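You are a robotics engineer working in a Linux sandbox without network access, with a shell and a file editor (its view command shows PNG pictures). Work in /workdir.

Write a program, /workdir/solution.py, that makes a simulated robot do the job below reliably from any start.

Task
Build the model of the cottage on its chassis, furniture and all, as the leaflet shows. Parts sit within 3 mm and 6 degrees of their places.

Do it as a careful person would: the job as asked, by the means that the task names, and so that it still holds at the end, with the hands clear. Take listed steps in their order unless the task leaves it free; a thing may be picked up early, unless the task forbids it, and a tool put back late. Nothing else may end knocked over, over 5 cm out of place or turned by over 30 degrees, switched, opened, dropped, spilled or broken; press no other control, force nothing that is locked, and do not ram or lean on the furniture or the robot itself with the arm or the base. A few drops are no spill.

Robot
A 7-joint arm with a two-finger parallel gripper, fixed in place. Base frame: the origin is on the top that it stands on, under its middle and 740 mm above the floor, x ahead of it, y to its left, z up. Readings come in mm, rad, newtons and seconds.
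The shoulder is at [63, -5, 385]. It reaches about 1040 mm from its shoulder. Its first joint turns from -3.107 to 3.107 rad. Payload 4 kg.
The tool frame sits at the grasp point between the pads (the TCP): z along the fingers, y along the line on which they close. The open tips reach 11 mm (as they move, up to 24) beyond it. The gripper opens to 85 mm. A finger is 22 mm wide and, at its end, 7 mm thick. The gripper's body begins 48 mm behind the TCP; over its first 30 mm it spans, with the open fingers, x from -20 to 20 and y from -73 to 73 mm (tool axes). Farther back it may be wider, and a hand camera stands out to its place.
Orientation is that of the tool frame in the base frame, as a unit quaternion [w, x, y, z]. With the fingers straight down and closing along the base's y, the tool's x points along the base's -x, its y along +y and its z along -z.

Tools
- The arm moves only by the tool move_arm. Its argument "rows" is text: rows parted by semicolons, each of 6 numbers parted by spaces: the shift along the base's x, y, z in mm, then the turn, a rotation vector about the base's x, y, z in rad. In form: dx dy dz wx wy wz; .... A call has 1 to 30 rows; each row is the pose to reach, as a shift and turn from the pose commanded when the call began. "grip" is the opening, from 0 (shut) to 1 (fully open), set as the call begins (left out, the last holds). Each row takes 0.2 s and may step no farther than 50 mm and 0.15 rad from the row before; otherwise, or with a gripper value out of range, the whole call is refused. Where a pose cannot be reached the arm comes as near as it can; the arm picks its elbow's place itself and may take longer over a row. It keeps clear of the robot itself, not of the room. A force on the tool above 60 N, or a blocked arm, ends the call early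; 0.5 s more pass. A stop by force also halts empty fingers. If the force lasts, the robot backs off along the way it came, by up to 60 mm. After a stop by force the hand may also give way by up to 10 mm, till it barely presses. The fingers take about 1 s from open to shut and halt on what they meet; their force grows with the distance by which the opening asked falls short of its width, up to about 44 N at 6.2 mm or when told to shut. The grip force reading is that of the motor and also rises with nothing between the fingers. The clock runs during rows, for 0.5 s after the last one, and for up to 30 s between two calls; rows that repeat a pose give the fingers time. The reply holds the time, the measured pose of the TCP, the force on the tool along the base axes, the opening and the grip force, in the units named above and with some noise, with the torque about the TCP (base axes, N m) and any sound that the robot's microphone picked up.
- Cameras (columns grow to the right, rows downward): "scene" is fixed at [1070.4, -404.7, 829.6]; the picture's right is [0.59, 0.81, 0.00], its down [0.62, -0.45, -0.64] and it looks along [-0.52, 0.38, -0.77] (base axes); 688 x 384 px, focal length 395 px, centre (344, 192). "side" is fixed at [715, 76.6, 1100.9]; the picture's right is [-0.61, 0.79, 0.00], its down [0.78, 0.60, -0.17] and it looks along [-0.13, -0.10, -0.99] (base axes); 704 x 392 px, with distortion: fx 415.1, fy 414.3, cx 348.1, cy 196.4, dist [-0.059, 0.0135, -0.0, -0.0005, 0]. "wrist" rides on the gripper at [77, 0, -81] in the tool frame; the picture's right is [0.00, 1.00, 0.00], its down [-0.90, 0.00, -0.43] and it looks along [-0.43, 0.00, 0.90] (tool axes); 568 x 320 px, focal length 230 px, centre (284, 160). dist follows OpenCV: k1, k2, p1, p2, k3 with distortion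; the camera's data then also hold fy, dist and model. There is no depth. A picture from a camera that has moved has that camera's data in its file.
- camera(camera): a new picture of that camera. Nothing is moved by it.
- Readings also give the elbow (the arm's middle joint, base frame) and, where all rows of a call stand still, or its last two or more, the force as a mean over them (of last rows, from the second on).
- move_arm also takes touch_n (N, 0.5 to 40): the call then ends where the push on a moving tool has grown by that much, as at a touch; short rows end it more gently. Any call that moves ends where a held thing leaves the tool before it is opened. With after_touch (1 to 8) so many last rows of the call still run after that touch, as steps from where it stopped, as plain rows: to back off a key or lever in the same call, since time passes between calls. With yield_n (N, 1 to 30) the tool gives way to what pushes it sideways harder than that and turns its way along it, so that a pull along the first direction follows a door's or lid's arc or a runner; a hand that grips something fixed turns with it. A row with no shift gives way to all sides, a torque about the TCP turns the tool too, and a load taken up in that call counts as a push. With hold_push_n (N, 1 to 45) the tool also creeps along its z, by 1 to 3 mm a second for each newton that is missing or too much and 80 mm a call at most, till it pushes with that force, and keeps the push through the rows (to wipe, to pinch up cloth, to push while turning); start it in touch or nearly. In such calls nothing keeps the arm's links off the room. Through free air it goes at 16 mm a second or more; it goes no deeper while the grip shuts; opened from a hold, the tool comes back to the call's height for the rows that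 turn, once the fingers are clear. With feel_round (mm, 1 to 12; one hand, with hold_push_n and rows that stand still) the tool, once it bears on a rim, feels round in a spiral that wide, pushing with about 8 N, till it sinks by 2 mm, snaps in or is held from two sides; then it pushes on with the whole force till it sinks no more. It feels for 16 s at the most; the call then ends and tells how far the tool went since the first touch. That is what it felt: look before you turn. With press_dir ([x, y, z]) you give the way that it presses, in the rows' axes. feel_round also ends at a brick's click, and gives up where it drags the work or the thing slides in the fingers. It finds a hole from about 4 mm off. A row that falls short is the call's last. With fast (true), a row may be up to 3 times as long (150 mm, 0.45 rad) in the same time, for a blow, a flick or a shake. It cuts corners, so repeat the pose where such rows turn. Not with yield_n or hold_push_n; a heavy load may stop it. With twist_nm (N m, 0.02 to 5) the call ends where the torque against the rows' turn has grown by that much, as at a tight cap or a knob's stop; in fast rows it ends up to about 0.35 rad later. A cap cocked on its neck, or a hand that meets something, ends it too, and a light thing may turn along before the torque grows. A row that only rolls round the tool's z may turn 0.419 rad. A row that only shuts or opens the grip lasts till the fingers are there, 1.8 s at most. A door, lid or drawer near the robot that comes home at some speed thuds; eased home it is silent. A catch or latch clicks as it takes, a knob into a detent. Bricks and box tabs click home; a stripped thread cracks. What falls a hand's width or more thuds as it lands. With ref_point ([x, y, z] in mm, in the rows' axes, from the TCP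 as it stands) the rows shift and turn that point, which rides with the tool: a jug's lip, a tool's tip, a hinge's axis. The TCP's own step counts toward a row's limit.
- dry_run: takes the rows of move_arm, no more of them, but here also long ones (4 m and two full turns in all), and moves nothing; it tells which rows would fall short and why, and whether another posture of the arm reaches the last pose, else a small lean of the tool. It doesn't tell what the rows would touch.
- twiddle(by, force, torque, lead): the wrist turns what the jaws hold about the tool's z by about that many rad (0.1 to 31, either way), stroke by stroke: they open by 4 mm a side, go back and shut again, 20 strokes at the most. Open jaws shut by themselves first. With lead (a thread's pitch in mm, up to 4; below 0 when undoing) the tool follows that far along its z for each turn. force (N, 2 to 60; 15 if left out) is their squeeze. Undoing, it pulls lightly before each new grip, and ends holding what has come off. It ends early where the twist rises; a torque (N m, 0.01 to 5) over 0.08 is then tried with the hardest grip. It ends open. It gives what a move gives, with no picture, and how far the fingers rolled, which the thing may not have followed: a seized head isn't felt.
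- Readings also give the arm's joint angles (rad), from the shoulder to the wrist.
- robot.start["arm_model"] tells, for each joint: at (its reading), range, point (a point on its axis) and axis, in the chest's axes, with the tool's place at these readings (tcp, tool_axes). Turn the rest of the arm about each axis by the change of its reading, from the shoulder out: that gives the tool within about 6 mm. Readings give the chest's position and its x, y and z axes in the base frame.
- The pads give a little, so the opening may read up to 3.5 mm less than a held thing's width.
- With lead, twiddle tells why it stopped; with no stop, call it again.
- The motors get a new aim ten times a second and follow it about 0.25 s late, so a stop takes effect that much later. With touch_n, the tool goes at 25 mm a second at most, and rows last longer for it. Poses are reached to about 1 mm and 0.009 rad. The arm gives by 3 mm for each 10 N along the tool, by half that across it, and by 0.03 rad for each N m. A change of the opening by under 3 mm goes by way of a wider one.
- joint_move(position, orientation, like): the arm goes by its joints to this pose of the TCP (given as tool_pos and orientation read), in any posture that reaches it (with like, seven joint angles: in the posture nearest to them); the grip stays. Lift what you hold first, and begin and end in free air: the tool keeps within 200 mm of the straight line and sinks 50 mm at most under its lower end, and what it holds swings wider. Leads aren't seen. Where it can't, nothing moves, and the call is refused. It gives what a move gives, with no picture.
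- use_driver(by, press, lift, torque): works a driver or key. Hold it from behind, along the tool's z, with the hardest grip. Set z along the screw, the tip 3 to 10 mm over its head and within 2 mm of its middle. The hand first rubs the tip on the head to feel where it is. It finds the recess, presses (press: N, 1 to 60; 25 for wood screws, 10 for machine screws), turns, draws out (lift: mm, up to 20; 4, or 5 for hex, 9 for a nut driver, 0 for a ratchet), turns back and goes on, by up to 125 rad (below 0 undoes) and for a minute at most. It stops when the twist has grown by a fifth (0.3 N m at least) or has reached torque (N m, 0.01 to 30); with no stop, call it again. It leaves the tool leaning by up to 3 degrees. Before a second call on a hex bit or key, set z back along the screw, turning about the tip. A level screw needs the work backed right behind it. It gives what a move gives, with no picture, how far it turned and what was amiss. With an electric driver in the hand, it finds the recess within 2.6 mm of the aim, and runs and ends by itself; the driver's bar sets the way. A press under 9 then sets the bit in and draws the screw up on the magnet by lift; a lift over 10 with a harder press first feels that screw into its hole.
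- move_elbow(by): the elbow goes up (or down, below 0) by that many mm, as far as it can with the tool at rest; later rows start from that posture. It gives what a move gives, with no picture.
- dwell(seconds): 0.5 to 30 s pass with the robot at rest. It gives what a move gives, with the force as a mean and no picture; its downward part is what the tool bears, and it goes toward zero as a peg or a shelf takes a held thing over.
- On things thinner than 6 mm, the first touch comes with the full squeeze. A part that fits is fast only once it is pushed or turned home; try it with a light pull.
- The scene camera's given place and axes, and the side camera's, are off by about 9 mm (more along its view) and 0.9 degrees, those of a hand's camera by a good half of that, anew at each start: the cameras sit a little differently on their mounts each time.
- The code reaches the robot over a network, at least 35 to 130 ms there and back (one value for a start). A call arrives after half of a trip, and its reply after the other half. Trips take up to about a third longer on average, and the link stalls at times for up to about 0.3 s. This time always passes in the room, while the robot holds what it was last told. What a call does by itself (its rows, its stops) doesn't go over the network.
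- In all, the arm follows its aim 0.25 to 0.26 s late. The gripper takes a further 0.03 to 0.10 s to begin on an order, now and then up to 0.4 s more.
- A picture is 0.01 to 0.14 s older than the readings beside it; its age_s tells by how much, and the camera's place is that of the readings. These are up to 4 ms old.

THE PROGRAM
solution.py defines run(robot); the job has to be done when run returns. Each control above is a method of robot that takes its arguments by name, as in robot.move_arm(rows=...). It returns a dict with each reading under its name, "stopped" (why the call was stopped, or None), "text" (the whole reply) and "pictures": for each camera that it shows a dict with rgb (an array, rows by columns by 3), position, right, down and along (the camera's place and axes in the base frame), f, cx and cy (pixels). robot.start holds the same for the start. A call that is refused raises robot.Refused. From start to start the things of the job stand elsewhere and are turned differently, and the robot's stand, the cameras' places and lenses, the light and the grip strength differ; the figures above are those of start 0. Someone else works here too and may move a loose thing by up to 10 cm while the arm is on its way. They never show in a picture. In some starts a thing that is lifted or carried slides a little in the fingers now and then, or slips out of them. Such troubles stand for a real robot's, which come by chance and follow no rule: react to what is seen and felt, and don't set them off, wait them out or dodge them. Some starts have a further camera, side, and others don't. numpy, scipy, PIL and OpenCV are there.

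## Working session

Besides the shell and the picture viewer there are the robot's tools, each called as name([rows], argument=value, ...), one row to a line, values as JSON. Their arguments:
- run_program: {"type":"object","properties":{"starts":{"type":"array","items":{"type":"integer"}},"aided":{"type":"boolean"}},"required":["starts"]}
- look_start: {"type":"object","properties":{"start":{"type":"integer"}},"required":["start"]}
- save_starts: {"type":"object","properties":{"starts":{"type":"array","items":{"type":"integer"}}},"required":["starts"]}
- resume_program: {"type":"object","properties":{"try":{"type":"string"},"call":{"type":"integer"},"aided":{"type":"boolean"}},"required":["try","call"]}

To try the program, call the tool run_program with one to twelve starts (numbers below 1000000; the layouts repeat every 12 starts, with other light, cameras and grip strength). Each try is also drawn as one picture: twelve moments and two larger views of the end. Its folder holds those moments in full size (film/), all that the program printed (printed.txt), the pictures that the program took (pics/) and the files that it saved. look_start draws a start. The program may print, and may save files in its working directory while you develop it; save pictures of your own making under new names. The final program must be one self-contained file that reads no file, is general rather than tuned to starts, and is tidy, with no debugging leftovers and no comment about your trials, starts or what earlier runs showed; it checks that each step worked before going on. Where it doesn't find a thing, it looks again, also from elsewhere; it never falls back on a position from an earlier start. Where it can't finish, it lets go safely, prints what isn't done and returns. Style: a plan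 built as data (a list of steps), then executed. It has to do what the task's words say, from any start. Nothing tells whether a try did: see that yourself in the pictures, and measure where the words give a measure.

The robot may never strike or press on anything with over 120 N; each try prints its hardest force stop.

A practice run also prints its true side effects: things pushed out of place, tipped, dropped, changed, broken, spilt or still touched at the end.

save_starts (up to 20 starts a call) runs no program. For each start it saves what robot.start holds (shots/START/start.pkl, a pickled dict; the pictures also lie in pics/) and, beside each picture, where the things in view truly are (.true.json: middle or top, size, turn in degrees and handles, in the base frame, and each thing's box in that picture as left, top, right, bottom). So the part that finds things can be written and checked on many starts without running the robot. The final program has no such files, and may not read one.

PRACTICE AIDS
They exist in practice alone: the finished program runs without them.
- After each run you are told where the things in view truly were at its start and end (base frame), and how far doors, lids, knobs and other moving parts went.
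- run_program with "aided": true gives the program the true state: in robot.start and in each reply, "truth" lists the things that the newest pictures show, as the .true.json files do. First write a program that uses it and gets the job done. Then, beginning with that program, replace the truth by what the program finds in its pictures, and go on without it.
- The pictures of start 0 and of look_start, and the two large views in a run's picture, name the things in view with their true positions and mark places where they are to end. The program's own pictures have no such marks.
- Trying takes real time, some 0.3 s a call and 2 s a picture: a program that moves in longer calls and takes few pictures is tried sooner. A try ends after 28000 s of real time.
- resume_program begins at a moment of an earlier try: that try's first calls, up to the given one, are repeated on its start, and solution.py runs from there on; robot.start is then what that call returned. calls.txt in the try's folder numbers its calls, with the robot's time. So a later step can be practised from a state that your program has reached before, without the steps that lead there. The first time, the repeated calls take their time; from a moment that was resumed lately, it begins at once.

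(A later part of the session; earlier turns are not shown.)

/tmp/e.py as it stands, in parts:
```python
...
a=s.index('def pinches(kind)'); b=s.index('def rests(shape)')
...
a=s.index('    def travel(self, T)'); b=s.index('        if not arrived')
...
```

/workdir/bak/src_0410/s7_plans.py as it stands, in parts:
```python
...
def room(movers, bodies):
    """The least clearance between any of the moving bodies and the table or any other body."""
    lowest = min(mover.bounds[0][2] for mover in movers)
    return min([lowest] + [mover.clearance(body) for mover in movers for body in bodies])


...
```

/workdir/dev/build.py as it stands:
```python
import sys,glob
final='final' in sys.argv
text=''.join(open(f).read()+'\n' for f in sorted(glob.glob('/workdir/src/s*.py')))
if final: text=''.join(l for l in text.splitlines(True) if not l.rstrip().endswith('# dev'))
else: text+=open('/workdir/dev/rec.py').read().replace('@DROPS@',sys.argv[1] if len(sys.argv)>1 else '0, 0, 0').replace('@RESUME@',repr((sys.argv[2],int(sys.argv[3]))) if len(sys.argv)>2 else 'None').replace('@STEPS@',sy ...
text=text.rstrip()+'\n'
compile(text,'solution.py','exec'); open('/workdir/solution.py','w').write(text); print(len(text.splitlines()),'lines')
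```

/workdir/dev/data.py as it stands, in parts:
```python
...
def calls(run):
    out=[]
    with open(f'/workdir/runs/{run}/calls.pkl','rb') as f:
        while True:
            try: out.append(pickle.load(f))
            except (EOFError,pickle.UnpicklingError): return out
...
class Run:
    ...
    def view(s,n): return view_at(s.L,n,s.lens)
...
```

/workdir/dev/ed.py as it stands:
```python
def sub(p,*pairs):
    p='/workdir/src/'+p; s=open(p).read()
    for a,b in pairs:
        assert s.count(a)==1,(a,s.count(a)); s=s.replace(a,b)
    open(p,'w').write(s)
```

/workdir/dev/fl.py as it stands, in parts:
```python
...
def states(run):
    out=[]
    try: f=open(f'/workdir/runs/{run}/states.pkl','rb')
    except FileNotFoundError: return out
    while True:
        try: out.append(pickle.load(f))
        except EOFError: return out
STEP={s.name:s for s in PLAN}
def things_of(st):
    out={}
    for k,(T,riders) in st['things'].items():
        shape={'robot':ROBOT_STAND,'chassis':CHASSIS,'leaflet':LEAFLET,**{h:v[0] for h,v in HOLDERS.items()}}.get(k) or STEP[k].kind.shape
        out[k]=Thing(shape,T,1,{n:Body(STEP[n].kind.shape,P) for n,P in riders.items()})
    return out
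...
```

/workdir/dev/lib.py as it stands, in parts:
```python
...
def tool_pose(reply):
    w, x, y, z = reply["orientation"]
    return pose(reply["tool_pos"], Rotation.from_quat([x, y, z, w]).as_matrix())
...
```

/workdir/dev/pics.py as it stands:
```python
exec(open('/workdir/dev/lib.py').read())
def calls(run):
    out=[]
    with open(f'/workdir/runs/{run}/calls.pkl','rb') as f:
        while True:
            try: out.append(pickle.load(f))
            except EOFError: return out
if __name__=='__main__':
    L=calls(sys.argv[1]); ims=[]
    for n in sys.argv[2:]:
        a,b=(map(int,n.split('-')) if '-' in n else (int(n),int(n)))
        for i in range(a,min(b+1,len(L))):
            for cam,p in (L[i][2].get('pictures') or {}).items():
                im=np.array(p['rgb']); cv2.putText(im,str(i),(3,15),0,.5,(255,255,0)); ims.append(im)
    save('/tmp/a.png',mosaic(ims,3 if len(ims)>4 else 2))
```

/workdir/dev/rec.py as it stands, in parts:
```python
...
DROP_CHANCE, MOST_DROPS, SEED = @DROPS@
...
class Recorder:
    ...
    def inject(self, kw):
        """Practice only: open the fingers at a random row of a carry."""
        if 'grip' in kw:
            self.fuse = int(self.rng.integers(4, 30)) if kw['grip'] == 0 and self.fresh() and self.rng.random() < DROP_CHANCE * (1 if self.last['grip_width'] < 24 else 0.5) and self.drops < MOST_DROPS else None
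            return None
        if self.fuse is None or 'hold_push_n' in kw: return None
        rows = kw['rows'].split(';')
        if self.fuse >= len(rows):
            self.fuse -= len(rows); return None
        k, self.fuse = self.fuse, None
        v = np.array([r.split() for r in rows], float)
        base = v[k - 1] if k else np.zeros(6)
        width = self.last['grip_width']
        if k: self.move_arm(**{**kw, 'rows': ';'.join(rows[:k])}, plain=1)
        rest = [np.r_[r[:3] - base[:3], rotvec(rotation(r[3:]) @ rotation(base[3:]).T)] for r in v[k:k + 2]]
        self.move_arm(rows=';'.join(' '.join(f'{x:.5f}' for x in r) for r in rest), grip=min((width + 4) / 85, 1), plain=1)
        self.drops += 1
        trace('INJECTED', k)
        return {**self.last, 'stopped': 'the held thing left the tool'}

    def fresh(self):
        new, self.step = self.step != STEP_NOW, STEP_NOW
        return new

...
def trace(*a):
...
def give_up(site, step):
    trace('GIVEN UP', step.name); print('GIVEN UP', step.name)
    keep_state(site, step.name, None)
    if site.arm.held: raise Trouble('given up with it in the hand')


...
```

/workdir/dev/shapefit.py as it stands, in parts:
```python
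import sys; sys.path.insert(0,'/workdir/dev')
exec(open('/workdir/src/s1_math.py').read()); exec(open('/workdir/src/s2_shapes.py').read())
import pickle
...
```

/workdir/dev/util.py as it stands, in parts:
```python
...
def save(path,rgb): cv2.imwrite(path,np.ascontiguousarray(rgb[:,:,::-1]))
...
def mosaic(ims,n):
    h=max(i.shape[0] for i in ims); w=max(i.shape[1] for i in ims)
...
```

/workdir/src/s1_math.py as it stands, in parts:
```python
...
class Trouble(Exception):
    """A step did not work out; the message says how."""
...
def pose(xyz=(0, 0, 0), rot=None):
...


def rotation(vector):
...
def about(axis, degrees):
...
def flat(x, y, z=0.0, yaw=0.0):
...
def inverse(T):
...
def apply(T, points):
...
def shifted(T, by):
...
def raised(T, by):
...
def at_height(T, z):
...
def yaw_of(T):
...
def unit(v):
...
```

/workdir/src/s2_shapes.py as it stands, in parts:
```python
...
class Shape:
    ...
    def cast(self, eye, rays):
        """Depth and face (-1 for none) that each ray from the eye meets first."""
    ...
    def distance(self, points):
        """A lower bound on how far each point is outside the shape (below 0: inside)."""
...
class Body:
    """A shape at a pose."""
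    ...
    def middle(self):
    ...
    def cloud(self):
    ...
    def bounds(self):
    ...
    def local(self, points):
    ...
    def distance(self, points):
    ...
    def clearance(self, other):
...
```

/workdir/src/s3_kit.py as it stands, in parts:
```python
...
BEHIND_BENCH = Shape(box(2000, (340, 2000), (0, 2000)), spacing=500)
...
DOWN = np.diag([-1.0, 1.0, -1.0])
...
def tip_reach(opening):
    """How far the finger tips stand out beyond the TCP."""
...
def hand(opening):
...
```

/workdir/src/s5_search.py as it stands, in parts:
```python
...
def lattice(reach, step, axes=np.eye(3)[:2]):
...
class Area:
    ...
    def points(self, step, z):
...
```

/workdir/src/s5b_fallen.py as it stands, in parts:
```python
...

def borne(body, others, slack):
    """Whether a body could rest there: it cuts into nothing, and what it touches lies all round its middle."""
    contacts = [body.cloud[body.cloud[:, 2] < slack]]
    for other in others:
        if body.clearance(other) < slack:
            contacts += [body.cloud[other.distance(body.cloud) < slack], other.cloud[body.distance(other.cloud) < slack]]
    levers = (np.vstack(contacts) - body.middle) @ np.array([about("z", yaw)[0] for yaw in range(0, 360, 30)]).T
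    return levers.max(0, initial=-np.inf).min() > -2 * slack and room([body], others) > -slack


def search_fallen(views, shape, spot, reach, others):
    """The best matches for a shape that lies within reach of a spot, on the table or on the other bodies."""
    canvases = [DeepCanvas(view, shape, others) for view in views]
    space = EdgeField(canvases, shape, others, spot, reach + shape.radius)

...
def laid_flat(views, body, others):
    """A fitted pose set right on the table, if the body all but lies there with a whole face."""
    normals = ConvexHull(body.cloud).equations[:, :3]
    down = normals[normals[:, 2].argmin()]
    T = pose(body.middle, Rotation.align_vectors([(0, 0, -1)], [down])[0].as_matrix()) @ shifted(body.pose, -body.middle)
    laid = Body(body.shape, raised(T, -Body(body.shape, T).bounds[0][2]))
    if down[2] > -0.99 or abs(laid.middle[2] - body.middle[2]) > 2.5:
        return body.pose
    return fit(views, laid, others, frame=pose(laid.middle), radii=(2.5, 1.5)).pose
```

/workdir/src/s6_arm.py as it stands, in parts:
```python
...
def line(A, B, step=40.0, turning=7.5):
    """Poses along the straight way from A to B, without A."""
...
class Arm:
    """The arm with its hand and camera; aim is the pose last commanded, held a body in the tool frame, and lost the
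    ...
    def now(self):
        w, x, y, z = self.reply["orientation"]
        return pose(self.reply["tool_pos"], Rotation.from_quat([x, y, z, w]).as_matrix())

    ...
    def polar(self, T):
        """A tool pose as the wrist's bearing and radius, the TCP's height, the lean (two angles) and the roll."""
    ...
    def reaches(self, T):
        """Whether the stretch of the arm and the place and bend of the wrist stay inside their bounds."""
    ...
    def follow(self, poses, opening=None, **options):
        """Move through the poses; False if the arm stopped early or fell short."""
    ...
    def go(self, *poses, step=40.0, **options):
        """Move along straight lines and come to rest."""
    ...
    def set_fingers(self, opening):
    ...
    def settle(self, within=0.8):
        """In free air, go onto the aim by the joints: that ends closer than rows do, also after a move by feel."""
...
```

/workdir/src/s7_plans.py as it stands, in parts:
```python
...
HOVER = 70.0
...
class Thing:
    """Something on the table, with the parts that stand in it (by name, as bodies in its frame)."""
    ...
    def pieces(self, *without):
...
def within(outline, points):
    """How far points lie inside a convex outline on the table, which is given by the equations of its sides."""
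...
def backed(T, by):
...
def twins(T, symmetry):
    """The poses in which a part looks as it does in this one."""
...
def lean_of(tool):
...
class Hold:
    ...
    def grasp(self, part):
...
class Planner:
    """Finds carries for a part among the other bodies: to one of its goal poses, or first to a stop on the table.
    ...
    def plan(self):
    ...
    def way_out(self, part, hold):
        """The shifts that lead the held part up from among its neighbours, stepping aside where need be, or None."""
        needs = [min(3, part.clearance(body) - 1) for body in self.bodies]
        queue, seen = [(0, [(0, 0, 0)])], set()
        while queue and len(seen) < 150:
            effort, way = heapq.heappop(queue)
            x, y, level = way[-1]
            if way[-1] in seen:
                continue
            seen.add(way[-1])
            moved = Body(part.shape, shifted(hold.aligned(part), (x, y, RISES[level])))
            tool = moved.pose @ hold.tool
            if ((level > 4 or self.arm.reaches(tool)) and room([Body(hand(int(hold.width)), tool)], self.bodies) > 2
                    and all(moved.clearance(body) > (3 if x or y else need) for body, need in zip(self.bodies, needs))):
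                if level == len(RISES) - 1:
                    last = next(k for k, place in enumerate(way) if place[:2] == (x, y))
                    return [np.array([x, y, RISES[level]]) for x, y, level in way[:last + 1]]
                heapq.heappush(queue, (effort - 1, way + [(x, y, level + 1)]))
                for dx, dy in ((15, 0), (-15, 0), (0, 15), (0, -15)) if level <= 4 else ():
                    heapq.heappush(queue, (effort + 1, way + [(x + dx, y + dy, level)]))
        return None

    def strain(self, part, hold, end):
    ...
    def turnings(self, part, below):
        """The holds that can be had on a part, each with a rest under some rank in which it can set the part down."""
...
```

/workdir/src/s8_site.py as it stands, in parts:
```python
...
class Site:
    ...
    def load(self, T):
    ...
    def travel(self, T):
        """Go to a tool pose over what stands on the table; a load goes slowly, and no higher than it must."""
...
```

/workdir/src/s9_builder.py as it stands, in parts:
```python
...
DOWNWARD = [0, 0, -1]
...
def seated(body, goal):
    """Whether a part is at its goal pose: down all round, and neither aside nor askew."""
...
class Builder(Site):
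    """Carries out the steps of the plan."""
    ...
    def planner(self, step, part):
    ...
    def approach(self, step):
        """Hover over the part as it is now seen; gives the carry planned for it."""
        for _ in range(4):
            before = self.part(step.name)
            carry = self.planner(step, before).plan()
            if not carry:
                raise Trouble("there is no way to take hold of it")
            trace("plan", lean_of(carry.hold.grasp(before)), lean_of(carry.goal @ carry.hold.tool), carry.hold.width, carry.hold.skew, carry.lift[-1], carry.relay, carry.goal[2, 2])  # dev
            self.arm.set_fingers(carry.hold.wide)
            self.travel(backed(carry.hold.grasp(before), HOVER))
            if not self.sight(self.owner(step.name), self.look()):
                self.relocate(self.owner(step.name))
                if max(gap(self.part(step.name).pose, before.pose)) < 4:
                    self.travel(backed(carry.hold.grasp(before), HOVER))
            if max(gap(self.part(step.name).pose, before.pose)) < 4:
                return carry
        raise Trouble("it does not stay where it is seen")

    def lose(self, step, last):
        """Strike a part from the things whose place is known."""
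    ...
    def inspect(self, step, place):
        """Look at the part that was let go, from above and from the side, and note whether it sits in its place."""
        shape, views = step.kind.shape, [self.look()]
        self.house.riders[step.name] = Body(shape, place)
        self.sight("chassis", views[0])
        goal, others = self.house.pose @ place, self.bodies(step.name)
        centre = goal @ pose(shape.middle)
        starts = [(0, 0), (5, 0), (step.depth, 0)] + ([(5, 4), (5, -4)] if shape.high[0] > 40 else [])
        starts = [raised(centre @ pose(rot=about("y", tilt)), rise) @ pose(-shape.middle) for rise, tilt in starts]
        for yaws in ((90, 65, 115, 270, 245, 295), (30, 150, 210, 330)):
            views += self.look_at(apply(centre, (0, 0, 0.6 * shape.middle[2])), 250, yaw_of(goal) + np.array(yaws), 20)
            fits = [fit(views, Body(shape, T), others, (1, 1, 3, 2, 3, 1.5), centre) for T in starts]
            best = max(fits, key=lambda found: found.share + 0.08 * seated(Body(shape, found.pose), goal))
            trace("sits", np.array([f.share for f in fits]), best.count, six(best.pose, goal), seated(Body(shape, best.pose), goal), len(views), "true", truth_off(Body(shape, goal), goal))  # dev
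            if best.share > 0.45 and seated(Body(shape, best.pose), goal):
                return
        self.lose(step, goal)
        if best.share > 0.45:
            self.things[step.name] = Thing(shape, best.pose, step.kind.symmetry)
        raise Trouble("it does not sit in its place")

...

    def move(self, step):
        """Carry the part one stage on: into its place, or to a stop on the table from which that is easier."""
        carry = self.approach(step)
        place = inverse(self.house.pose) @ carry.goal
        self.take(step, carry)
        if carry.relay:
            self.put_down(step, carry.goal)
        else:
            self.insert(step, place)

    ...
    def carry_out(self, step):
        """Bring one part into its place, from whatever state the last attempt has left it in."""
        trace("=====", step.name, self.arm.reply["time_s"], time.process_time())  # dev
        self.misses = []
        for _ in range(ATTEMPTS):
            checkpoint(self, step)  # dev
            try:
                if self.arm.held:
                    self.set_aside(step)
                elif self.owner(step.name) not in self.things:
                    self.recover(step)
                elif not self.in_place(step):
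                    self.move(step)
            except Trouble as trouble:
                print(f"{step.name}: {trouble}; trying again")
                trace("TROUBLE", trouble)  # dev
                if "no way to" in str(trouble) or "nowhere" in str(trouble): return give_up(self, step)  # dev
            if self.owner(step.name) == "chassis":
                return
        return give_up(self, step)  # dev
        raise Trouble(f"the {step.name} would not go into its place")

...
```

```bash
cd /workdir && python - <<'E'
exec(open('/workdir/dev/data.py').read())
L=calls('019_start152')
print(collections.Counter((k,tuple(r.get('pictures') or ())) for k,kw,r in L))
E
ls runs/019_start152/pics | sed 's/[0-9]*_//' | sort | uniq -c; for r in runs/017_* runs/018_* runs/019_*; do echo $r $(stat -c %y $r/solution.py | cut -c12-19) $(stat -c %y $r/trace.txt | cut -c12-19) $(wc -l < $r/calls.txt) $(tail -1 $r/trace.txt); done; uptime; python dev/pics.py 019_start151 380 384 391 393 395 397
```

```text
Counter({('move_arm', ()): 409, ('camera', ('wrist',)): 173, ('joint_move', ()): 84, ('start', ('scene', 'wrist', 'side')): 1, ('camera', ('scene',)): 1})
      2 scene.json
      2 scene.png
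      1 side.json
      1 side.png
    174 wrist.json
    174 wrist.png
runs/017_start150 03:34:08 03:51:22 486 #486 END 0 912.00 72.14
runs/017_start151 03:34:27 03:36:25 38 #38 END 18 88.10 25.95
runs/017_start152 03:34:09 03:36:16 38 #38 END 18 83.80 27.25
runs/017_start153 03:34:28 03:51:07 479 #479 END 0 866.70 64.19
runs/017_start154 03:34:09 03:36:26 40 #40 END 18 100.50 26.36
runs/017_start155 03:34:09 03:57:27 635 #635 END 0 1155.40 120.88
runs/018_start151 04:42:42 04:48:17 145 #143 FALLEN [244.70 -495.10 210.40]
runs/018_start152 04:42:40 04:51:53 242 #240 FALLEN [307.20 -550.40 176.50]
runs/019_start151 04:53:32 05:16:19 527 #527 END 0 1146.50 196.31
runs/019_start152 04:53:30 05:19:32 667 #667 END 0 1280.80 251.70
 05:21:20 up 13:26,  0 users,  load average: 0.23, 0.29, 0.29
```

View /tmp/a.png

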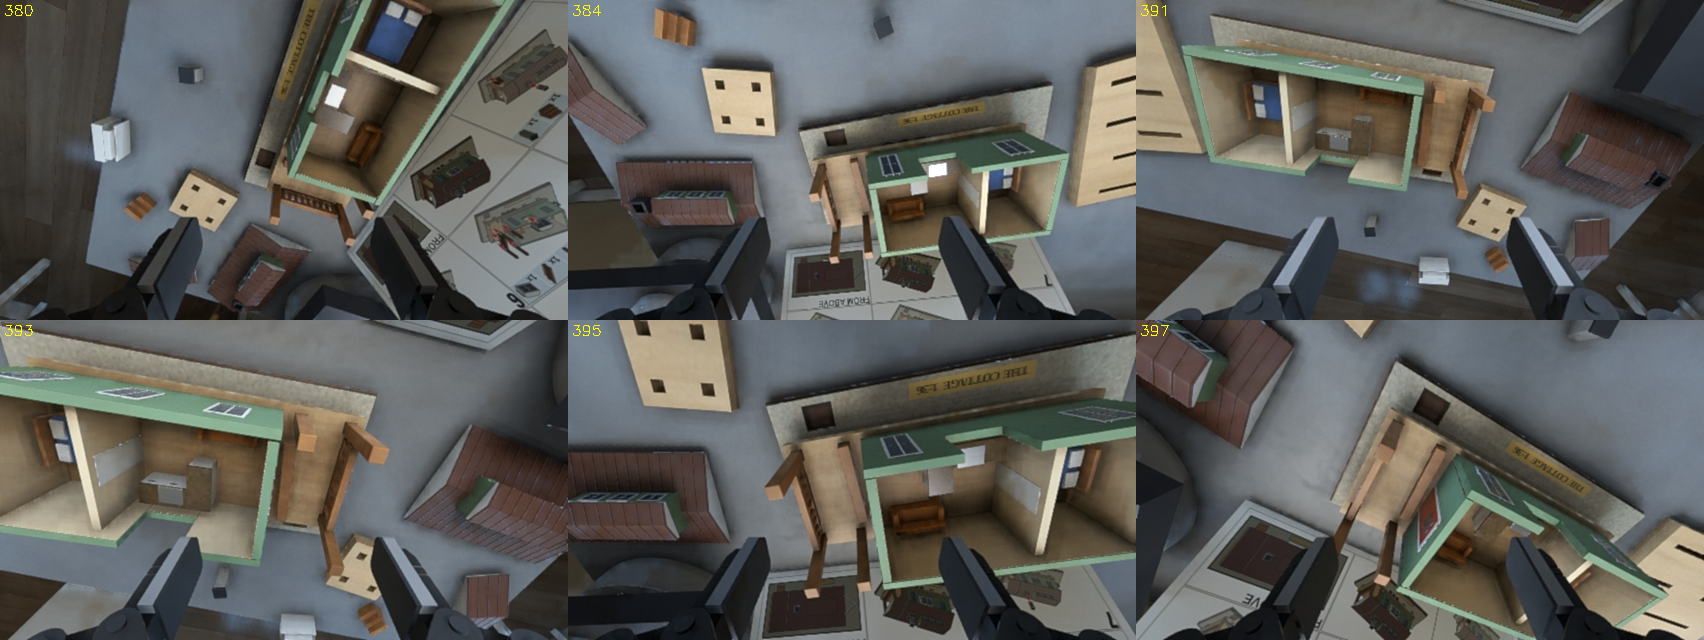

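```bash
cd /workdir && cat dev/g8.py; ls dev/found; timeout 550 python dev/g8.py 017 2>&1 | tail -30
```

```text
exec(open('/workdir/dev/fl.py').read().split("if __name__")[0])
def found(run): return {os.path.basename(p)[len(run)+1:-4]:np.load(p) for p in glob.glob(f'/workdir/dev/found/{run}_*.npy')}
order=[s.name for s in PLAN]
class Rb:
    def __init__(s,start): s.start=start
only=eval(sys.argv[2]) if len(sys.argv)>2 else range(99)
for k,(R,st,ring,close) in enumerate(cases(sys.argv[1])):
    T=found(R.name).get(st['step'])
    if T is None or k not in only: continue
    step=STEP[st['step']]; th=things_of(st); others=[b for t in th.values() for b in t.pieces()]
    arm=Arm(Rb(R.L[0][2])); arm.out_of_bounds=[Body(BEHIND_BENCH,R.H)]
    goals=[Body(step.kind.shape,G) for G in twins(th['chassis'].pose@flat(*step.place),step.kind.symmetry)]
    part=Body(step.kind.shape,T); out=[]; t0=time.time()
    for _ in range(4):
        c=Planner(arm,step.kind,part,goals,others,ConvexHull(st['table']).equations if st['table'].shape[1]==2 else st['table']).plan()
        if not c: out.append('NONE'); break
        out.append(f'w{c.hold.width:.0f} lean {lean_of(c.hold.grasp(part)):.0f}>{lean_of(c.goal@c.hold.tool):.0f} lift {c.lift[-1]} '+(f'stop z{c.goal[2,2]:.0f}' if c.relay else 'GOAL'))
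        if not c.relay: break
        part=Body(step.kind.shape,c.goal)
    print(k,step.name,f'tilt {np.degrees(np.arccos(T[2,2])):.0f}',' | '.join(out),f'{time.time()-t0:.0f}s',flush=True)
017_start150_entrance wall.npy
017_start150_main roof.npy
017_start150_notched wall.npy
017_start150_post 3.npy
017_start150_window.npy
017_start153_end wall.npy
017_start153_main roof.npy
017_start153_post 2.npy
017_start153_window.npy
017_start155_bed.npy
017_start155_end wall.npy
017_start155_entrance wall.npy
017_start155_main roof.npy
017_start155_notched wall.npy
017_start155_post 4.npy
017_start155_railing.npy
017_start155_sofa.npy
0 entrance wall tilt 59 w6 lean 65>35 lift [ 0  0 15] GOAL 1s
1 notched wall tilt 92 NONE 7s
2 post 3 tilt 90 w10 lean 16>15 lift [ 0  0 15] stop z0 | w10 lean 45>45 lift [ 0  0 15] stop z1 | w10 lean 0>0 lift [ 0  0 15] GOAL 7s
3 window tilt 96 w38 lean 6>0 lift [ 0  0 15] stop z0 | w52 lean 45>45 lift [ 0  0 15] stop z1 | w23 lean 0>0 lift [ 0  0 15] GOAL 9s
4 main roof tilt 25 w44 lean 25>0 lift [ 15 -15  35] GOAL 3s
7 end wall tilt 110 NONE 3s
8 post 2 tilt 90 w10 lean 15>15 lift [ 0  0 15] stop z0 | w10 lean 45>45 lift [ 0  0 15] stop z1 | w10 lean 0>0 lift [ 0  0 15] GOAL 3s
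9 window tilt 1 w23 lean 1>0 lift [ 0  0 15] GOAL 0s
10 main roof tilt 0 w44 lean 5>5 lift [ 0  0 15] GOAL 0s
12 sofa tilt 13 w20 lean 13>0 lift [ 0  0 15] GOAL 1s
13 bed tilt 0 w38 lean 0>0 lift [ 0  0 15] GOAL 0s
14 entrance wall tilt 88 w78 lean 30>30 lift [ 0  0 15] stop z0 | w6 lean 35>55 lift [ 0  0 15] GOAL 3s
15 end wall tilt 1 w6 lean 10>10 lift [ 0  0 15] GOAL 0s
16 notched wall tilt 0 w6 lean 0>0 lift [ 0  0 15] GOAL 0s
17 railing tilt 1 w6 lean 1>0 lift [ 0  0 15] GOAL 0s
18 post 4 tilt 89 w10 lean 2>0 lift [ 0  0 15] stop z0 | w10 lean 30>60 lift [ 0  0 15] stop z1 | w10 lean 0>0 lift [ 0  0 15] GOAL 4s
20 main roof tilt 6 w44 lean 6>0 lift [ 0  0 15] GOAL 0s
```

```bash
cd /workdir && python - <<'E'
exec(open('/workdir/dev/ed.py').read())
s=open('src/s7_plans.py').read()
s+='''
    def openness(self, part):
        """How free the space is round and over the patch that a part covers, from 0 to 2."""
        patch = part.cloud[::4] * (1, 1, 0) + (0, 0, part.bounds[0][2])
        return sum(np.min([body.distance(patch + (0, 0, rise)) for body in self.bodies], axis=0).clip(0, rise).mean() / rise
                   for rise in (20, 55))

    def slides(self):
        """For each heading, the shift that slides the part to the most room without hitting or falling off anything."""
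        part = self.part
        needs = [min(2, part.clearance(body) - 1) for body in self.bodies]
        inside = min(within(self.table, part.middle), 10)
        for yaw in range(0, 360, 15):
            way, found = about("z", yaw_of(self.goals[0].pose) + yaw)[:, 0], []
            for far in range(5, 141, 5):
                lifted, beyond = [Body(part.shape, shifted(part.pose, by)) for by in (far * way + (0, 0, 2), (far + 14) * way)]
                if (any(lifted.clearance(body) < need for body, need in zip(self.bodies, needs))
                        or within(self.table, lifted.middle) < inside
                        or (part.bounds[0][2] > 4 and not borne(beyond, self.bodies, 3.5, np.inf))):
                    break
                found.append((self.openness(Body(part.shape, shifted(part.pose, far * way))) - far / 2000, far))
            if found and max(found)[1] > 5:
                yield max(found)[0], max(found)[1] * way

    def press_for(self, shift):
        """A tool pose in which the shut fingers bear on the part and have room to draw it by that shift, or None."""
        part = self.part
        eye = part.middle + (0, 0, 2000)
        rays = unit(part.middle + lattice(part.shape.radius, part.shape.radius / 12) - eye)
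        depth = part.shape.cast(part.local(eye), rays @ part.pose[:3, :3])[0]
        tops = eye + (rays * depth.clip(0, 1e4)[:, None])[np.isfinite(depth)]
        tops = tops[np.argsort(np.linalg.norm((tops - part.middle - 5 * unit(shift))[:, :2], axis=1))]
        best, least = None, 2
        for top, lean, yaw in itertools.product(tops[np.geomspace(1, len(tops), 8).astype(int) - 1], (0, 12, 25), range(0, 360, 30)):
            R = about("z", yaw_of(self.goals[0].pose) + yaw) @ about("y", lean) @ DOWN
            press = backed(pose(top, R), tip_reach(0))
            way = [backed(press, HOVER), backed(press, 25), *[shifted(press, shift * t) for t in np.linspace(0, 1, 5)]]
            if all(self.arm.reaches(T) and abs(self.arm.polar(T)[5]) < 165 for T in (way[0], way[-1])):
                merit = (min(8, *[room([Body(hand(0), T)], self.bodies) for T in way])
                         * (1 - lean / 100 - np.linalg.norm((top - part.middle)[:2]) / part.shape.radius / 3))
                if merit > least:
                    best, least = press, merit
        return best

    def drag(self):
        """A press and a shift that draw the part into the open, if can be to where a carry begins; or None."""
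        found = [(press, shift) for _, shift in sorted(self.slides(), key=lambda slide: -slide[0])[:6]
                 if (press := self.press_for(shift)) is not None]
        for press, shift in found:
            moved = Body(self.part.shape, shifted(self.part.pose, shift))
            if next(self.turnings(moved, 3), None):
                return press, shift
        return found[0] if found else None
'''
open('src/s7_plans.py','w').write(s)
sub('s5b_fallen.py',('''def borne(body, others, slack):
    """Whether a body could rest there: it cuts into nothing, and what it touches lies all round its middle."""
''','''def upheld(body, others, slack):
    """Whether what a body touches lies all round its middle."""
'''),('''    return levers.max(0, initial=-np.inf).min() > -2 * slack and room([body], others) > -slack
''','''    return levers.max(0, initial=-np.inf).min() > -2 * slack


def borne(body, others, slack):
    """Whether a body could rest there: it is upheld, and cuts into nothing."""
    return upheld(body, others, slack) and room([body], others) > -slack
'''))
sub('s7_plans.py',('not borne(beyond, self.bodies, 3.5, np.inf)','not upheld(beyond, self.bodies, 3.5)'))
sub('s9_builder.py',('''        """Hover over the part as it is now seen; gives the carry planned for it."""''','''        """Hover over the part as it is now seen; gives the carry planned for it, or None if there is no hold to be had."""'''),
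('''                raise Trouble("there is no way to take hold of it")
''','''                return None
'''),
('''    def move(self, step):
        """Carry the part one stage on: into its place, or to a stop on the table from which that is easier."""
        carry = self.approach(step)
''','''    def drag(self, step):
        """Draw a part that offers no hold into the open, with the shut fingers pressing lightly on it."""
        arm, part = self.arm, self.part(step.name)
        found = self.planner(step, part).drag()
        if found is None:
            self.lose(step, part.pose)
            raise Trouble("there is no way to take hold of it")
        press, shift = found
        trace("drag", press[:3, 3], lean_of(press), shift)  # dev
        arm.set_fingers(0)
        self.travel(backed(press, HOVER))
        if arm.go(backed(press, 15), touch_n=4):
            arm.settle()
            arm.follow(line(arm.aim, raised(press, 8), 4) + line(raised(press, 8), raised(press, -4), 2), touch_n=3)
            trace("pressed", arm.now[:3, 3] - press[:3, 3], bool(arm.reply["stopped"]))  # dev
            arm.follow([arm.aim] * 3 + line(arm.aim, shifted(arm.aim, shift), 6), hold_push_n=7, press_dir=DOWNWARD)
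            trace("dragged", arm.now[:3, 3] - press[:3, 3], np.array(arm.reply["ft_force"]), arm.reply["stopped"])  # dev
        self.lose(step, shifted(part.pose, (arm.now - press)[:3, 3] * (1, 1, 0)))
        arm.go(backed(arm.aim, 20), step=5)

    def move(self, step):
        """Bring the part one stage on: into its place, to a stop on the table from which that is easier, or into the open."""
        carry = self.approach(step)
        if not carry:
            return self.drag(step)
'''),
('''        for yaws in ((90, 65, 115, 270, 245, 295), (30, 150, 210, 330)):''','''        for yaws, enough in (((90, 65, 115, 270, 245, 295), 0.45), ((30, 150, 210, 330), 0.3)):'''),
('''            if best.share > 0.45 and seated(Body(shape, best.pose), goal):''','''            if best.share > enough and seated(Body(shape, best.pose), goal):'''))
E
cat > dev/g9.py <<'E'
exec(open('/workdir/dev/fl.py').read().split("if __name__")[0])
class Rb:
    def __init__(s,start): s.start=start
def found(run): return {os.path.basename(p)[len(run)+1:-4]:np.load(p) for p in glob.glob(f'/workdir/dev/found/{run}_*.npy')}
def setup(run,name):
    R=Run(run); st=[s for s in states(run) if s['step']==name][-1]; th=things_of(st)
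    T=th.pop(name).pose if name in th else found(run)[name]
    step=STEP[name]; others=[b for t in th.values() for b in t.pieces()]
    arm=Arm(Rb(R.L[0][2])); arm.out_of_bounds=[Body(BEHIND_BENCH,R.H)]
    goals=[Body(step.kind.shape,G) for G in twins(th['chassis'].pose@flat(*step.place),step.kind.symmetry)]
    tab=ConvexHull(st['table']).equations if st['table'].shape[1]==2 else st['table']
    return R,st,lambda part:Planner(arm,step.kind,part,goals,others,tab),Body(step.kind.shape,T)
if __name__=='__main__':
  for run,name in eval(sys.argv[1]):
    R,st,mk,part=setup(run,name); t0=time.time(); Hi=inverse(R.H)
    print(name,'at',apply(Hi,part.middle),'axes',(Hi@part.pose)[:3,:3].T.round(1).tolist())
    for _ in range(5):
        P=mk(part); c=P.plan()
        if c:
            print(f'  w{c.hold.width:.0f} lean {lean_of(c.hold.grasp(part)):.0f}>{lean_of(c.goal@c.hold.tool):.0f} lift {c.lift[-1]} '+(f'stop z{c.goal[2,2]:.0f}' if c.relay else 'GOAL'),f'{time.time()-t0:.0f}s')
            if not c.relay: break
            part=Body(part.shape,c.goal); continue
        print('  open',round(P.openness(part),2),[(round(a,2),(Hi[:3,:3]@b).round()[:2].tolist()) for a,b in sorted(P.slides(),key=lambda s:-s[0])[:6]])
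        d=P.drag()
        if d is None: print('  NO DRAG'); break
        print('  drag',Hi[:3,:3]@d[1],'lean',lean_of(d[0]).round(),'at',apply(Hi,d[0][:3,3]),f'{time.time()-t0:.0f}s'); part=Body(part.shape,shifted(part.pose,d[1]))
E
timeout 550 python dev/g9.py "[('019_start151','post 4'),('017_start150','notched wall'),('017_start153','end wall')]"
```

```text
post 4 at [108.34 -10.34  53.14] axes [[-1.0, -0.1, -0.0], [-0.0, -0.0, 1.0], [-0.1, 1.0, 0.0]]
  open 0.9 [(np.float64(1.4), [10.0, -39.0]), (np.float64(1.38), [12.0, -22.0]), (np.float64(1.38), [13.0, -8.0]), (np.float64(1.38), [14.0, -14.0]), (np.float64(1.36), [14.0, -4.0]), (np.float64(1.33), [15.0, -0.0])]
  NO DRAG
notched wall at [-268.7    99.65   20.64] axes [[1.0, 0.1, -0.0], [0.0, -0.0, 1.0], [0.1, -1.0, -0.0]]
  open 1.76 [(np.float64(1.82), [-125.0, 0.0]), (np.float64(1.8), [-34.0, -9.0]), (np.float64(1.79), [-26.0, -15.0]), (np.float64(1.78), [-3.0, -10.0]), (np.float64(1.78), [-14.0, -14.0]), (np.float64(1.78), [-0.0, -10.0])]
  drag [-125.      0.02    0.  ] lean 0.0 at [-173.71   81.13   46.63] 27s
  open 1.89 []
  NO DRAG
end wall at [-197.95  -33.96   16.82] axes [[0.2, -1.0, -0.0], [-0.3, -0.0, -0.9], [0.9, 0.1, -0.3]]
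  open 0.86 []
  NO DRAG
```

```bash
cd /workdir && cat > dev/top.py <<'E'
def topview(H,bodies,special=(),table=None,xs=(-620,660),ys=(-380,360),k=0.62):
    im=np.full((int((ys[1]-ys[0])*k),int((xs[1]-xs[0])*k),3),255,np.uint8); Hi=inverse(H)
    px=lambda P:(np.c_[P[:,0]-xs[0],ys[1]-P[:,1]]*k).astype(np.int32)
    if table is not None:
        G=np.array([(x,y,0) for x in range(*xs,8) for y in range(*ys,8)])
        for u in px(G[within(table,apply(H,G))>0]): im[min(u[1],len(im)-1),min(u[0],im.shape[1]-1)]=(150,150,150)
    items=[(apply(Hi@b.pose,s.corners),b in special) for b in [*bodies,*special] for s in b.shape.solids]
    for P,sp in sorted(items,key=lambda i:i[0][:,2].max()+1000*i[1]):
        h=cv2.convexHull(px(P)); g=int(np.clip(235-P[:,2].max()*1.6,30,235))
        if not sp: cv2.fillConvexPoly(im,h,(g,g,min(g+20,255)))
        cv2.polylines(im,[h],True,(255,0,0) if sp else (0,0,0),1)
    return im
E
cat > /tmp/t.py <<'E'
exec(open('/workdir/dev/g9.py').read().split("if __name__=='__main__':\n  for")[0]); exec(open('/workdir/dev/top.py').read())
ims=[]
for run,name in [('019_start151','post 4'),('017_start150','notched wall'),('017_start153','end wall')]:
    R,st,mk,part=setup(run,name); P=mk(part)
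    ims.append(topview(R.H,P.bodies,[part],P.table))
    print(name,[ (k,round(part.clearance(b),1)) for k,b in enumerate(P.bodies) if part.clearance(b)<10],part.bounds[0][2],within(P.table,part.middle), np.linalg.norm((part.middle-P.arm.shoulder)[:2]))
save('/tmp/a.png',mosaic(ims,2))
E
python /tmp/t.py
```

```text
post 4 [(1, np.float64(0.3)), (5, np.float64(5.2)), (8, np.float64(9.7))] 46.324443559657695 89.47112314875227 339.5814459638875
notched wall [(8, np.float64(-2.1))] 15.917398667321756 109.49757284403827 673.9283972082993
end wall [(1, np.float64(6.9)), (7, np.float64(0.3)), (9, np.float64(4.8)), (11, np.float64(9.6))] 0.04290391486435752 122.81212238878778 609.9919837664545
```

View /tmp/a.png

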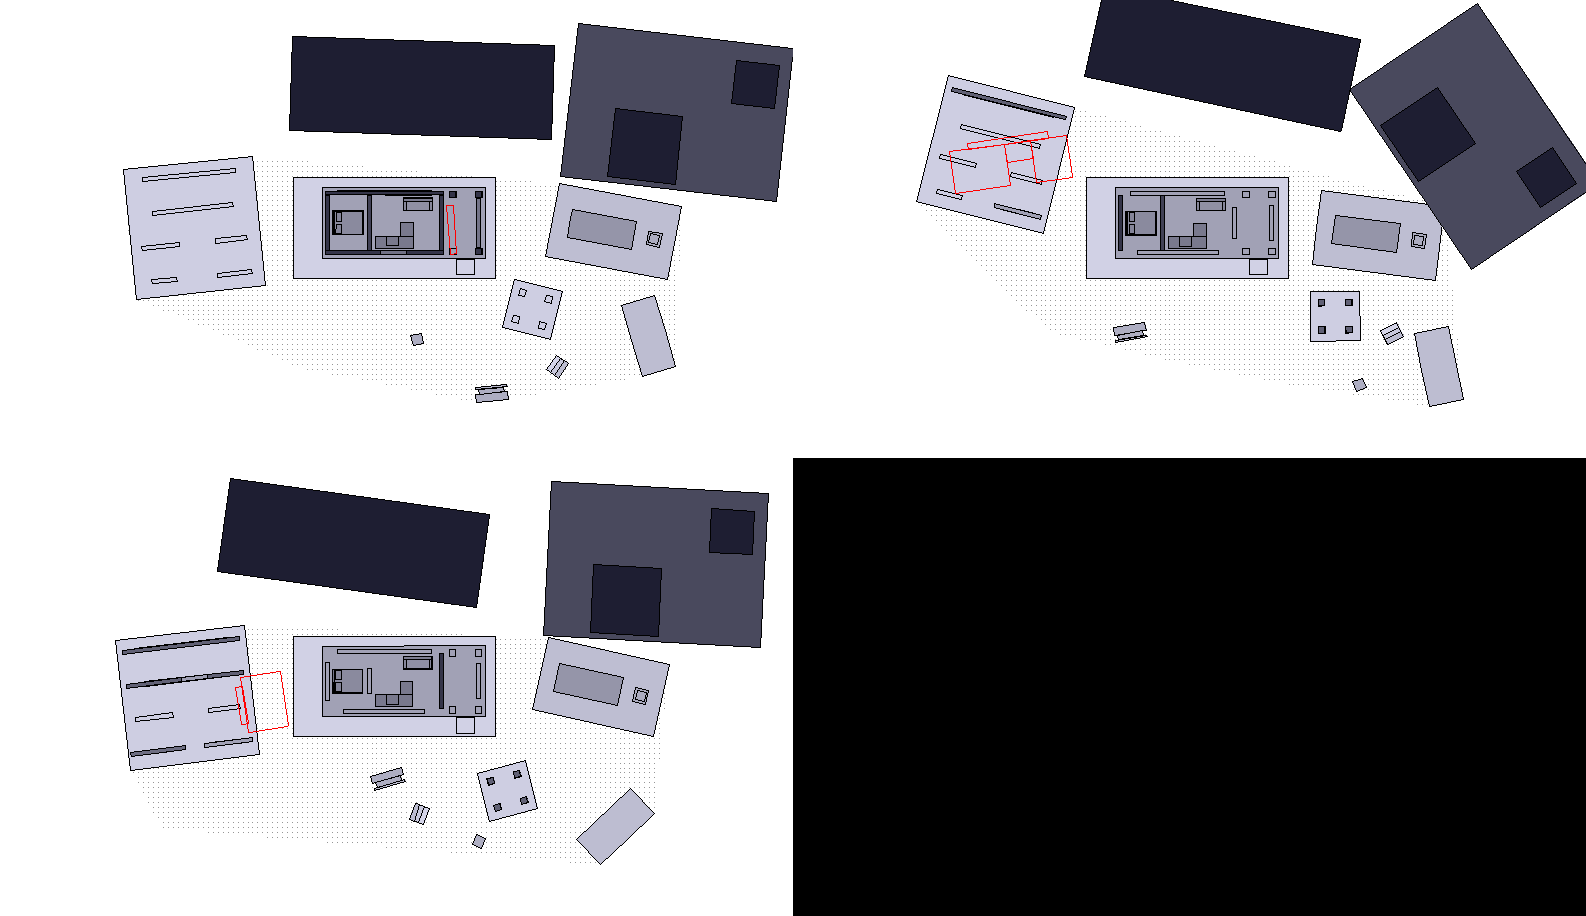

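```bash
cd /workdir && cat > /tmp/t.py <<'E'
exec(open('/workdir/dev/data.py').read())
for d in sorted(glob.glob('/workdir/runs/01[1-9]*')):
    run=d.split('/')[-1]
    try: L=calls(run); lines=open(d+'/trace.txt').read().splitlines()
    except Exception as e: continue
    t0=None; grips=0; out=[]
    for n,(k,kw,r) in enumerate(L):
        if k=='move_arm' and kw.get('grip')==0: t0=r['time_s']; p0=np.array(r['tool_pos']); n0=n; w=r['grip_width']; grips+=1
        if 'left the tool' in str(r.get('stopped')) or 'left the tool' in r.get('text',''):
            st=[l for l in lines if '=====' in l and int(l.split()[0][1:])<=n]
            out.append((st[-1].split('=====')[1][:14] if st else '',n,n-n0,'dt',round(r['time_s']-t0,1),'d',(np.array(r['tool_pos'])-p0).round(),w,r['grip_width'],r['stopped'][:70]))
    print(run,grips,*out)
E
python /tmp/t.py
```

```text
011_start0 18
011_start6 17
013_start121 19
014_start132 18
014_start133 17
014_start134 18 (' post 3 656.10', 321, 3, 'dt', 3.6, 'd', array([-0., -1., 63.]), 9.8, 0.1, 'stopped in row 6: the held thing left the tool; the commanded pose is ')
014_start135 18
014_start136 14
014_start137 21
014_start138 19
014_start139 18
014_start140 19
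014_start141 0
014_start142 19 (' porch roof 12', 609, 85, 'dt', 250.5, 'd', array([-169., -405.,  253.]), 54.6, 6.5, 'stopped in row 17: the held thing left the tool; the commanded pose is') (' main roof 154', 626, 5, 'dt', 6.3, 'd', array([ 21., -16., 349.]), 43.6, 0.0, 'stopped in row 11: the held thing left the tool; the commanded pose is')
014_start143 18 (' end wall 603.', 209, 5, 'dt', 5.7, 'd', array([-11.,  79., 113.]), 6.1, 0.0, 'stopped in row 7: the held thing left the tool; the commanded pose is ')
015_start144 1
015_start149 2
016_start144 9 (' entrance wall', 159, 1, 'dt', 2.5, 'd', array([-1., -2., 59.]), 6.2, 0.2, 'stopped in row 7: the held thing left the tool; the commanded pose is ')
016_start149 4
017_start150 17
017_start151 0
017_start152 0
017_start153 19
017_start154 0
017_start155 21 (' end wall 253.', 129, 2, 'dt', 3.2, 'd', array([  0.,  -1., 100.]), 6.0, 0.0, 'stopped in row 3: the held thing left the tool; the commanded pose is ') (' chimney 1101.', 613, 2, 'dt', 2.9, 'd', array([ 1.,  1., 62.]), 16.9, 0.0, 'stopped in row 2: the held thing left the tool; the commanded pose is ')
018_start151 5
018_start152 9
019_start151 20
019_start152 23
```

```bash
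cd /workdir && python - <<'E'
exec(open('/workdir/dev/ed.py').read())
s=open('src/s7_plans.py').read()
s=s[:s.index("    def openness(self, part):")]
s+='''    def openness(self, part):
        """How free the space would be round and over a part, from 0 to 2, if it came to lie on what is under its middle."""
        level = ground(part.middle + lattice(12, 24), self.bodies).min()
        patch = part.cloud[::4] * (1, 1, 0) + (0, 0, level)
        return sum(np.min([body.distance(patch + (0, 0, rise)) for body in self.bodies], axis=0).clip(0, rise).mean() / rise
                   for rise in (20, 55))

    def slide(self, way):
        """The openness and the shift at the best place to which the part can slide along a way, if need be uphill."""
        part, rise, found = self.part, 2.0, [(0, 0, 0)]
        needs = [min(2, part.clearance(body) - 1) for body in self.bodies]
        for far in range(5, 141, 5):
            moved = [Body(part.shape, shifted(part.pose, far * way + (0, 0, rise + more))) for more in (0, 1.5, 3)]
            moved = next((it for it in moved if all(it.clearance(body) > need for body, need in zip(self.bodies, needs))), None)
            if not moved or within(self.table, moved.middle) < min(within(self.table, part.middle), 10):
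                break
            rise = moved.middle[2] - part.middle[2]
            found += [(self.openness(moved) - far / 1000, far, rise - 2)] * (far > 10)
        openness, far, rise = max(found)
        return openness, far * way + (0, 0, rise)

    def press_for(self, shift):
        """A tool pose in which the shut fingers bear on the part and have room to draw it by that shift, or None."""
        part, eye = self.part, self.part.middle + (0, 0, 2000)
        rays = unit(part.middle + lattice(part.shape.radius, part.shape.radius / 12) - eye)
        depth = part.shape.cast(part.local(eye), rays @ part.pose[:3, :3])[0]
        tops = eye + rays[np.isfinite(depth)] * depth[np.isfinite(depth), None]
        tops = tops[np.argsort(np.linalg.norm((tops - part.middle - 5 * unit(shift))[:, :2], axis=1))]
        tops = tops[np.geomspace(1, len(tops), 10).astype(int) - 1]
        yaws = yaw_of(self.goals[0].pose) + np.arange(0, 360, 30)
        for least, top, lean, aside, yaw in itertools.product((5, 2), tops, (0, 12, 25), (0, 5, -5), yaws):
            press = pose(top, about("z", yaw) @ about("y", lean) @ DOWN) @ pose((aside, 0, -tip_reach(0)))
            way = [backed(press, HOVER), backed(press, 25), *[shifted(press, shift * t) for t in np.linspace(0, 1, 6)]]
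            if (all(self.arm.reaches(T) and abs(self.arm.polar(T)[5]) < 165 for T in (way[0], way[-1]))
                    and all(room([Body(hand(0), T)], self.bodies) > least for T in way)):
                return press
        return None

    def drag(self):
        """A press and a shift that draw the part into the open, or None."""
        slides = [self.slide(about("z", yaw_of(self.goals[0].pose) + yaw)[:, 0]) for yaw in range(0, 360, 10)]
        for openness, shift in sorted(slides, key=lambda slide: -slide[0])[:8]:
            if openness and (press := self.press_for(shift)) is not None:
                return press, shift
        return None
'''
open('src/s7_plans.py','w').write(s)
s=open('src/s2_shapes.py').read()
s+='''

def ground(points, bodies):
    """The height of the highest surface under each point."""
    heights = np.arange(0.25, points[:, 2].max(), 0.5)
    columns = points[:, None] * (1, 1, 0) + heights[:, None] * (0, 0, 1)
    solid = np.any([body.distance(columns.reshape(-1, 3)) < 0 for body in bodies], axis=0).reshape(len(points), -1)
    return (solid * (heights + 0.25) * (heights < points[:, 2:])).max(1, initial=0)
'''
open('src/s2_shapes.py','w').write(s)
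sub('s5b_fallen.py',('''def upheld(body, others, slack):
    """Whether what a body touches lies all round its middle."""
''','''def borne(body, others, slack):
    """Whether a body could rest there: it cuts into nothing, and what it touches lies all round its middle."""
'''),('''    return levers.max(0, initial=-np.inf).min() > -2 * slack


def borne(body, others, slack):
    """Whether a body could rest there: it is upheld, and cuts into nothing."""
    return upheld(body, others, slack) and room([body], others) > -slack
''','''    return levers.max(0, initial=-np.inf).min() > -2 * slack and room([body], others) > -slack
'''),
('''    """A fitted pose set right on the table, if the body all but lies there with a whole face."""''','''    """A fitted pose set right on the table or another level surface, if the body all but lies there with a whole face."""'''),
('''    laid = Body(body.shape, raised(T, -Body(body.shape, T).bounds[0][2]))
''','''    level = ground(body.middle + lattice(4, 8), others).max()
    laid = Body(body.shape, raised(T, level - Body(body.shape, T).bounds[0][2]))
'''),('''abs(laid.middle[2] - body.middle[2]) > 2.5:''','''abs(laid.middle[2] - body.middle[2]) > 2.5 or room([laid], others) < -1.5:'''))
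sub('s9_builder.py',('''            arm.follow([arm.aim] * 3 + line(arm.aim, shifted(arm.aim, shift), 6), hold_push_n=7, press_dir=DOWNWARD)
            trace("dragged", arm.now[:3, 3] - press[:3, 3], np.array(arm.reply["ft_force"]), arm.reply["stopped"])  # dev
''','''            for aim in line(press, shifted(press, shift), 25):
                start = arm.aim
                rows = [start] * 2 + line(start, at_height(aim, start[2, 3]), 5)
                free = arm.follow(rows, hold_push_n=6, press_dir=DOWNWARD)
                trace("dragged", arm.now[:3, 3] - press[:3, 3], np.array(arm.reply["ft_force"]), arm.reply["stopped"])  # dev
                if not free or np.hypot(*arm.reply["ft_force"][:2]) > 12 or start[2, 3] - arm.now[2, 3] > 14:
                    break
'''))
s=open('dev/g9.py').read()
s=s.replace("""        print('  open',round(P.openness(part),2),[(round(a,2),(Hi[:3,:3]@b).round()[:2].tolist()) for a,b in sorted(P.slides(),key=lambda s:-s[0])[:6]])""","""        print('  open',round(P.openness(part),2),[(round(float(a),2),(Hi[:3,:3]@b).round().tolist()) for a,b in sorted([P.slide(R.H[:3,:3]@about('z',y)[:,0]) for y in range(0,360,10)],key=lambda s:-s[0])[:5]])""")
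s=s.replace("part=Body(part.shape,shifted(part.pose,d[1]))","break")
s=s.replace("    for _ in range(5):\n","    part=Body(part.shape,laid_flat([R.view(n) for n in R.cams if st['n']-8<n<=st['n']],part,mk(part).bodies)); print('  laid',part.bounds[0][2])\n    for _ in range(5):\n")
open('dev/g9.py','w').write(s)
E
timeout 550 python dev/g9.py "[('019_start151','post 4'),('017_start150','notched wall'),('017_start153','end wall')]"
```

```text
post 4 at [108.34 -10.34  53.14] axes [[-1.0, -0.1, -0.0], [-0.0, -0.0, 1.0], [-0.1, 1.0, 0.0]]
  laid 46.0
  open 0.91 [(1.72, [24.0, -138.0, 0.0]), (1.7, [-0.0, -140.0, 0.0]), (1.53, [48.0, -132.0, 0.0]), (1.37, [13.0, -8.0, 0.0]), (1.37, [13.0, -15.0, 0.0])]
  drag [  -0.17 -140.      0.  ] lean 12.0 at [116.43 -14.5   79.86] 33s
notched wall at [-268.7    99.65   20.64] axes [[1.0, 0.1, -0.0], [0.0, -0.0, 1.0], [0.1, -1.0, -0.0]]
  laid 18.0
  w59 lean 45>45 lift [ 0  0 15] stop z1 7s
  w6 lean 0>0 lift [ 0  0 15] GOAL 7s
end wall at [-197.95  -33.96   16.82] axes [[0.2, -1.0, -0.0], [-0.3, -0.0, -0.9], [0.9, 0.1, -0.3]]
  laid 0.04290391486435752
  open 0.86 [(1.33, [-28.0, -10.0, 9.0]), (1.3, [-30.0, -5.0, 9.0]), (0.81, [-13.0, -8.0, 3.0]), (0.79, [-15.0, 0.0, 3.0]), (0.0, [0.0, 0.0, 0.0])]
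  drag [-28.19 -10.27   9.  ] lean 12.0 at [-202.69  -33.7    46.68] 5s
```

```bash
cd /workdir && python - <<'E'
exec(open('/workdir/dev/ed.py').read())
s=open('dev/rec.py').read()
old=s[s.index("            self.fuse = int(self.rng"):s.index("            return None\n        if self.fuse is None")]
s=s.replace(old,'''            chance = DROP_CHANCE * (2 if self.last['grip_width'] < 24 and any(w in str(STEP_NOW) for w in ('wall', 'partition', 'railing')) else 1)
            late = 13 if self.rng.random() < 0.6 else 40
            self.fuse = int(self.rng.integers(4, late)) if kw['grip'] == 0 and self.fresh() and self.rng.random() < chance and self.drops < MOST_DROPS else None
''')
open('dev/rec.py','w').write(s)
sub('s9_builder.py',('''                if "no way to" in str(trouble) or "nowhere" in str(trouble): return give_up(self, step)  # dev
''','''                if "no way to" in str(trouble) or "nowhere" in str(trouble): return give_up(self, step)  # dev
            except Exception: import traceback; trace("TROUBLE CRASH", traceback.format_exc()[-400:].replace("\\n", "|")); return give_up(self, step)  # dev
'''),('''            self.lose(step, part.pose)
            raise Trouble("there is no way to take hold of it")''','''            keep_state(self, step.name, None)  # dev
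            self.lose(step, part.pose)
            raise Trouble("there is no way to take hold of it")'''))
E
cat > dev/mock.py <<'E'
exec(open('/workdir/dev/g9.py').read().split("if __name__=='__main__':\n  for")[0])
def six(A,B): return 0
def truth_off(*a): return 0
def keep_state(*a): pass
def trace(*a): print(*a)
class Mock:
    Refused=KeyError
    def __init__(s,start): s.start=start; s.T=tool_pose(start); s.w=85
    def reply(s):
        x,y,z,w=Rotation.from_matrix(s.T[:3,:3]).as_quat()
        return {**s.start,'tool_pos':s.T[:3,3].tolist(),'orientation':[w,x,y,z],'grip_width':s.w,'stopped':None,'text':''}
    def move_arm(s,rows,grip=None,**kw):
        v=np.array([r.split() for r in rows.split(';')],float); assert len(v)<=30
        d=np.diff(np.vstack([np.zeros(6),v]),axis=0); assert np.linalg.norm(d[:,:3],axis=1).max()<=50
        s.T=pose(s.T[:3,3]+v[-1,:3],rotation(v[-1,3:])@s.T[:3,:3]); s.w=s.w if grip is None else grip*85
        print('  move',len(v),s.T[:3,3].round(),kw); return s.reply()
    def joint_move(s,**kw): return s.reply()
R,st,mk,part=setup('017_start153','end wall')
b=Builder(Mock(R.L[0][2])); b.things=things_of(st); b.things['end wall']=Thing(part.shape,part.pose); b.table=mk(part).table; b.least_height=105
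b.move(STEP['end wall']); print(b.arm.lost)
E
python dev/mock.py && python dev/build.py "0.27,6,1"
```

```text
drag [ 255.03 -582.81   46.68] 11.999999999999988 [ 11.75 -27.6    9.  ]
  move 1 [  52. -457.  339.] {}
  move 16 [ 254. -568.  115.] {}
  move 4 [ 255. -580.   61.] {'touch_n': 4}
  move 8 [ 255. -583.   43.] {'touch_n': 3}
pressed [ 0.  0. -4.] False
  move 5 [ 261. -597.   43.] {'hold_push_n': 6, 'press_dir': [0, 0, -1]}
dragged [  5.87 -13.8   -4.  ] [-0.2 -0.2 -0.2] None
  move 6 [ 267. -610.   43.] {'hold_push_n': 6, 'press_dir': [0, 0, -1]}
dragged [ 11.75 -27.6   -4.  ] [-0.2 -0.2 -0.2] None
  move 7 [ 267. -606.   62.] {}
[[   0.98    0.06   -0.2   274.41]
 [   0.2    -0.34    0.92 -641.51]
 [  -0.01   -0.94   -0.34   30.18]
 [   0.      0.      0.      1.  ]]
2167 lines
```

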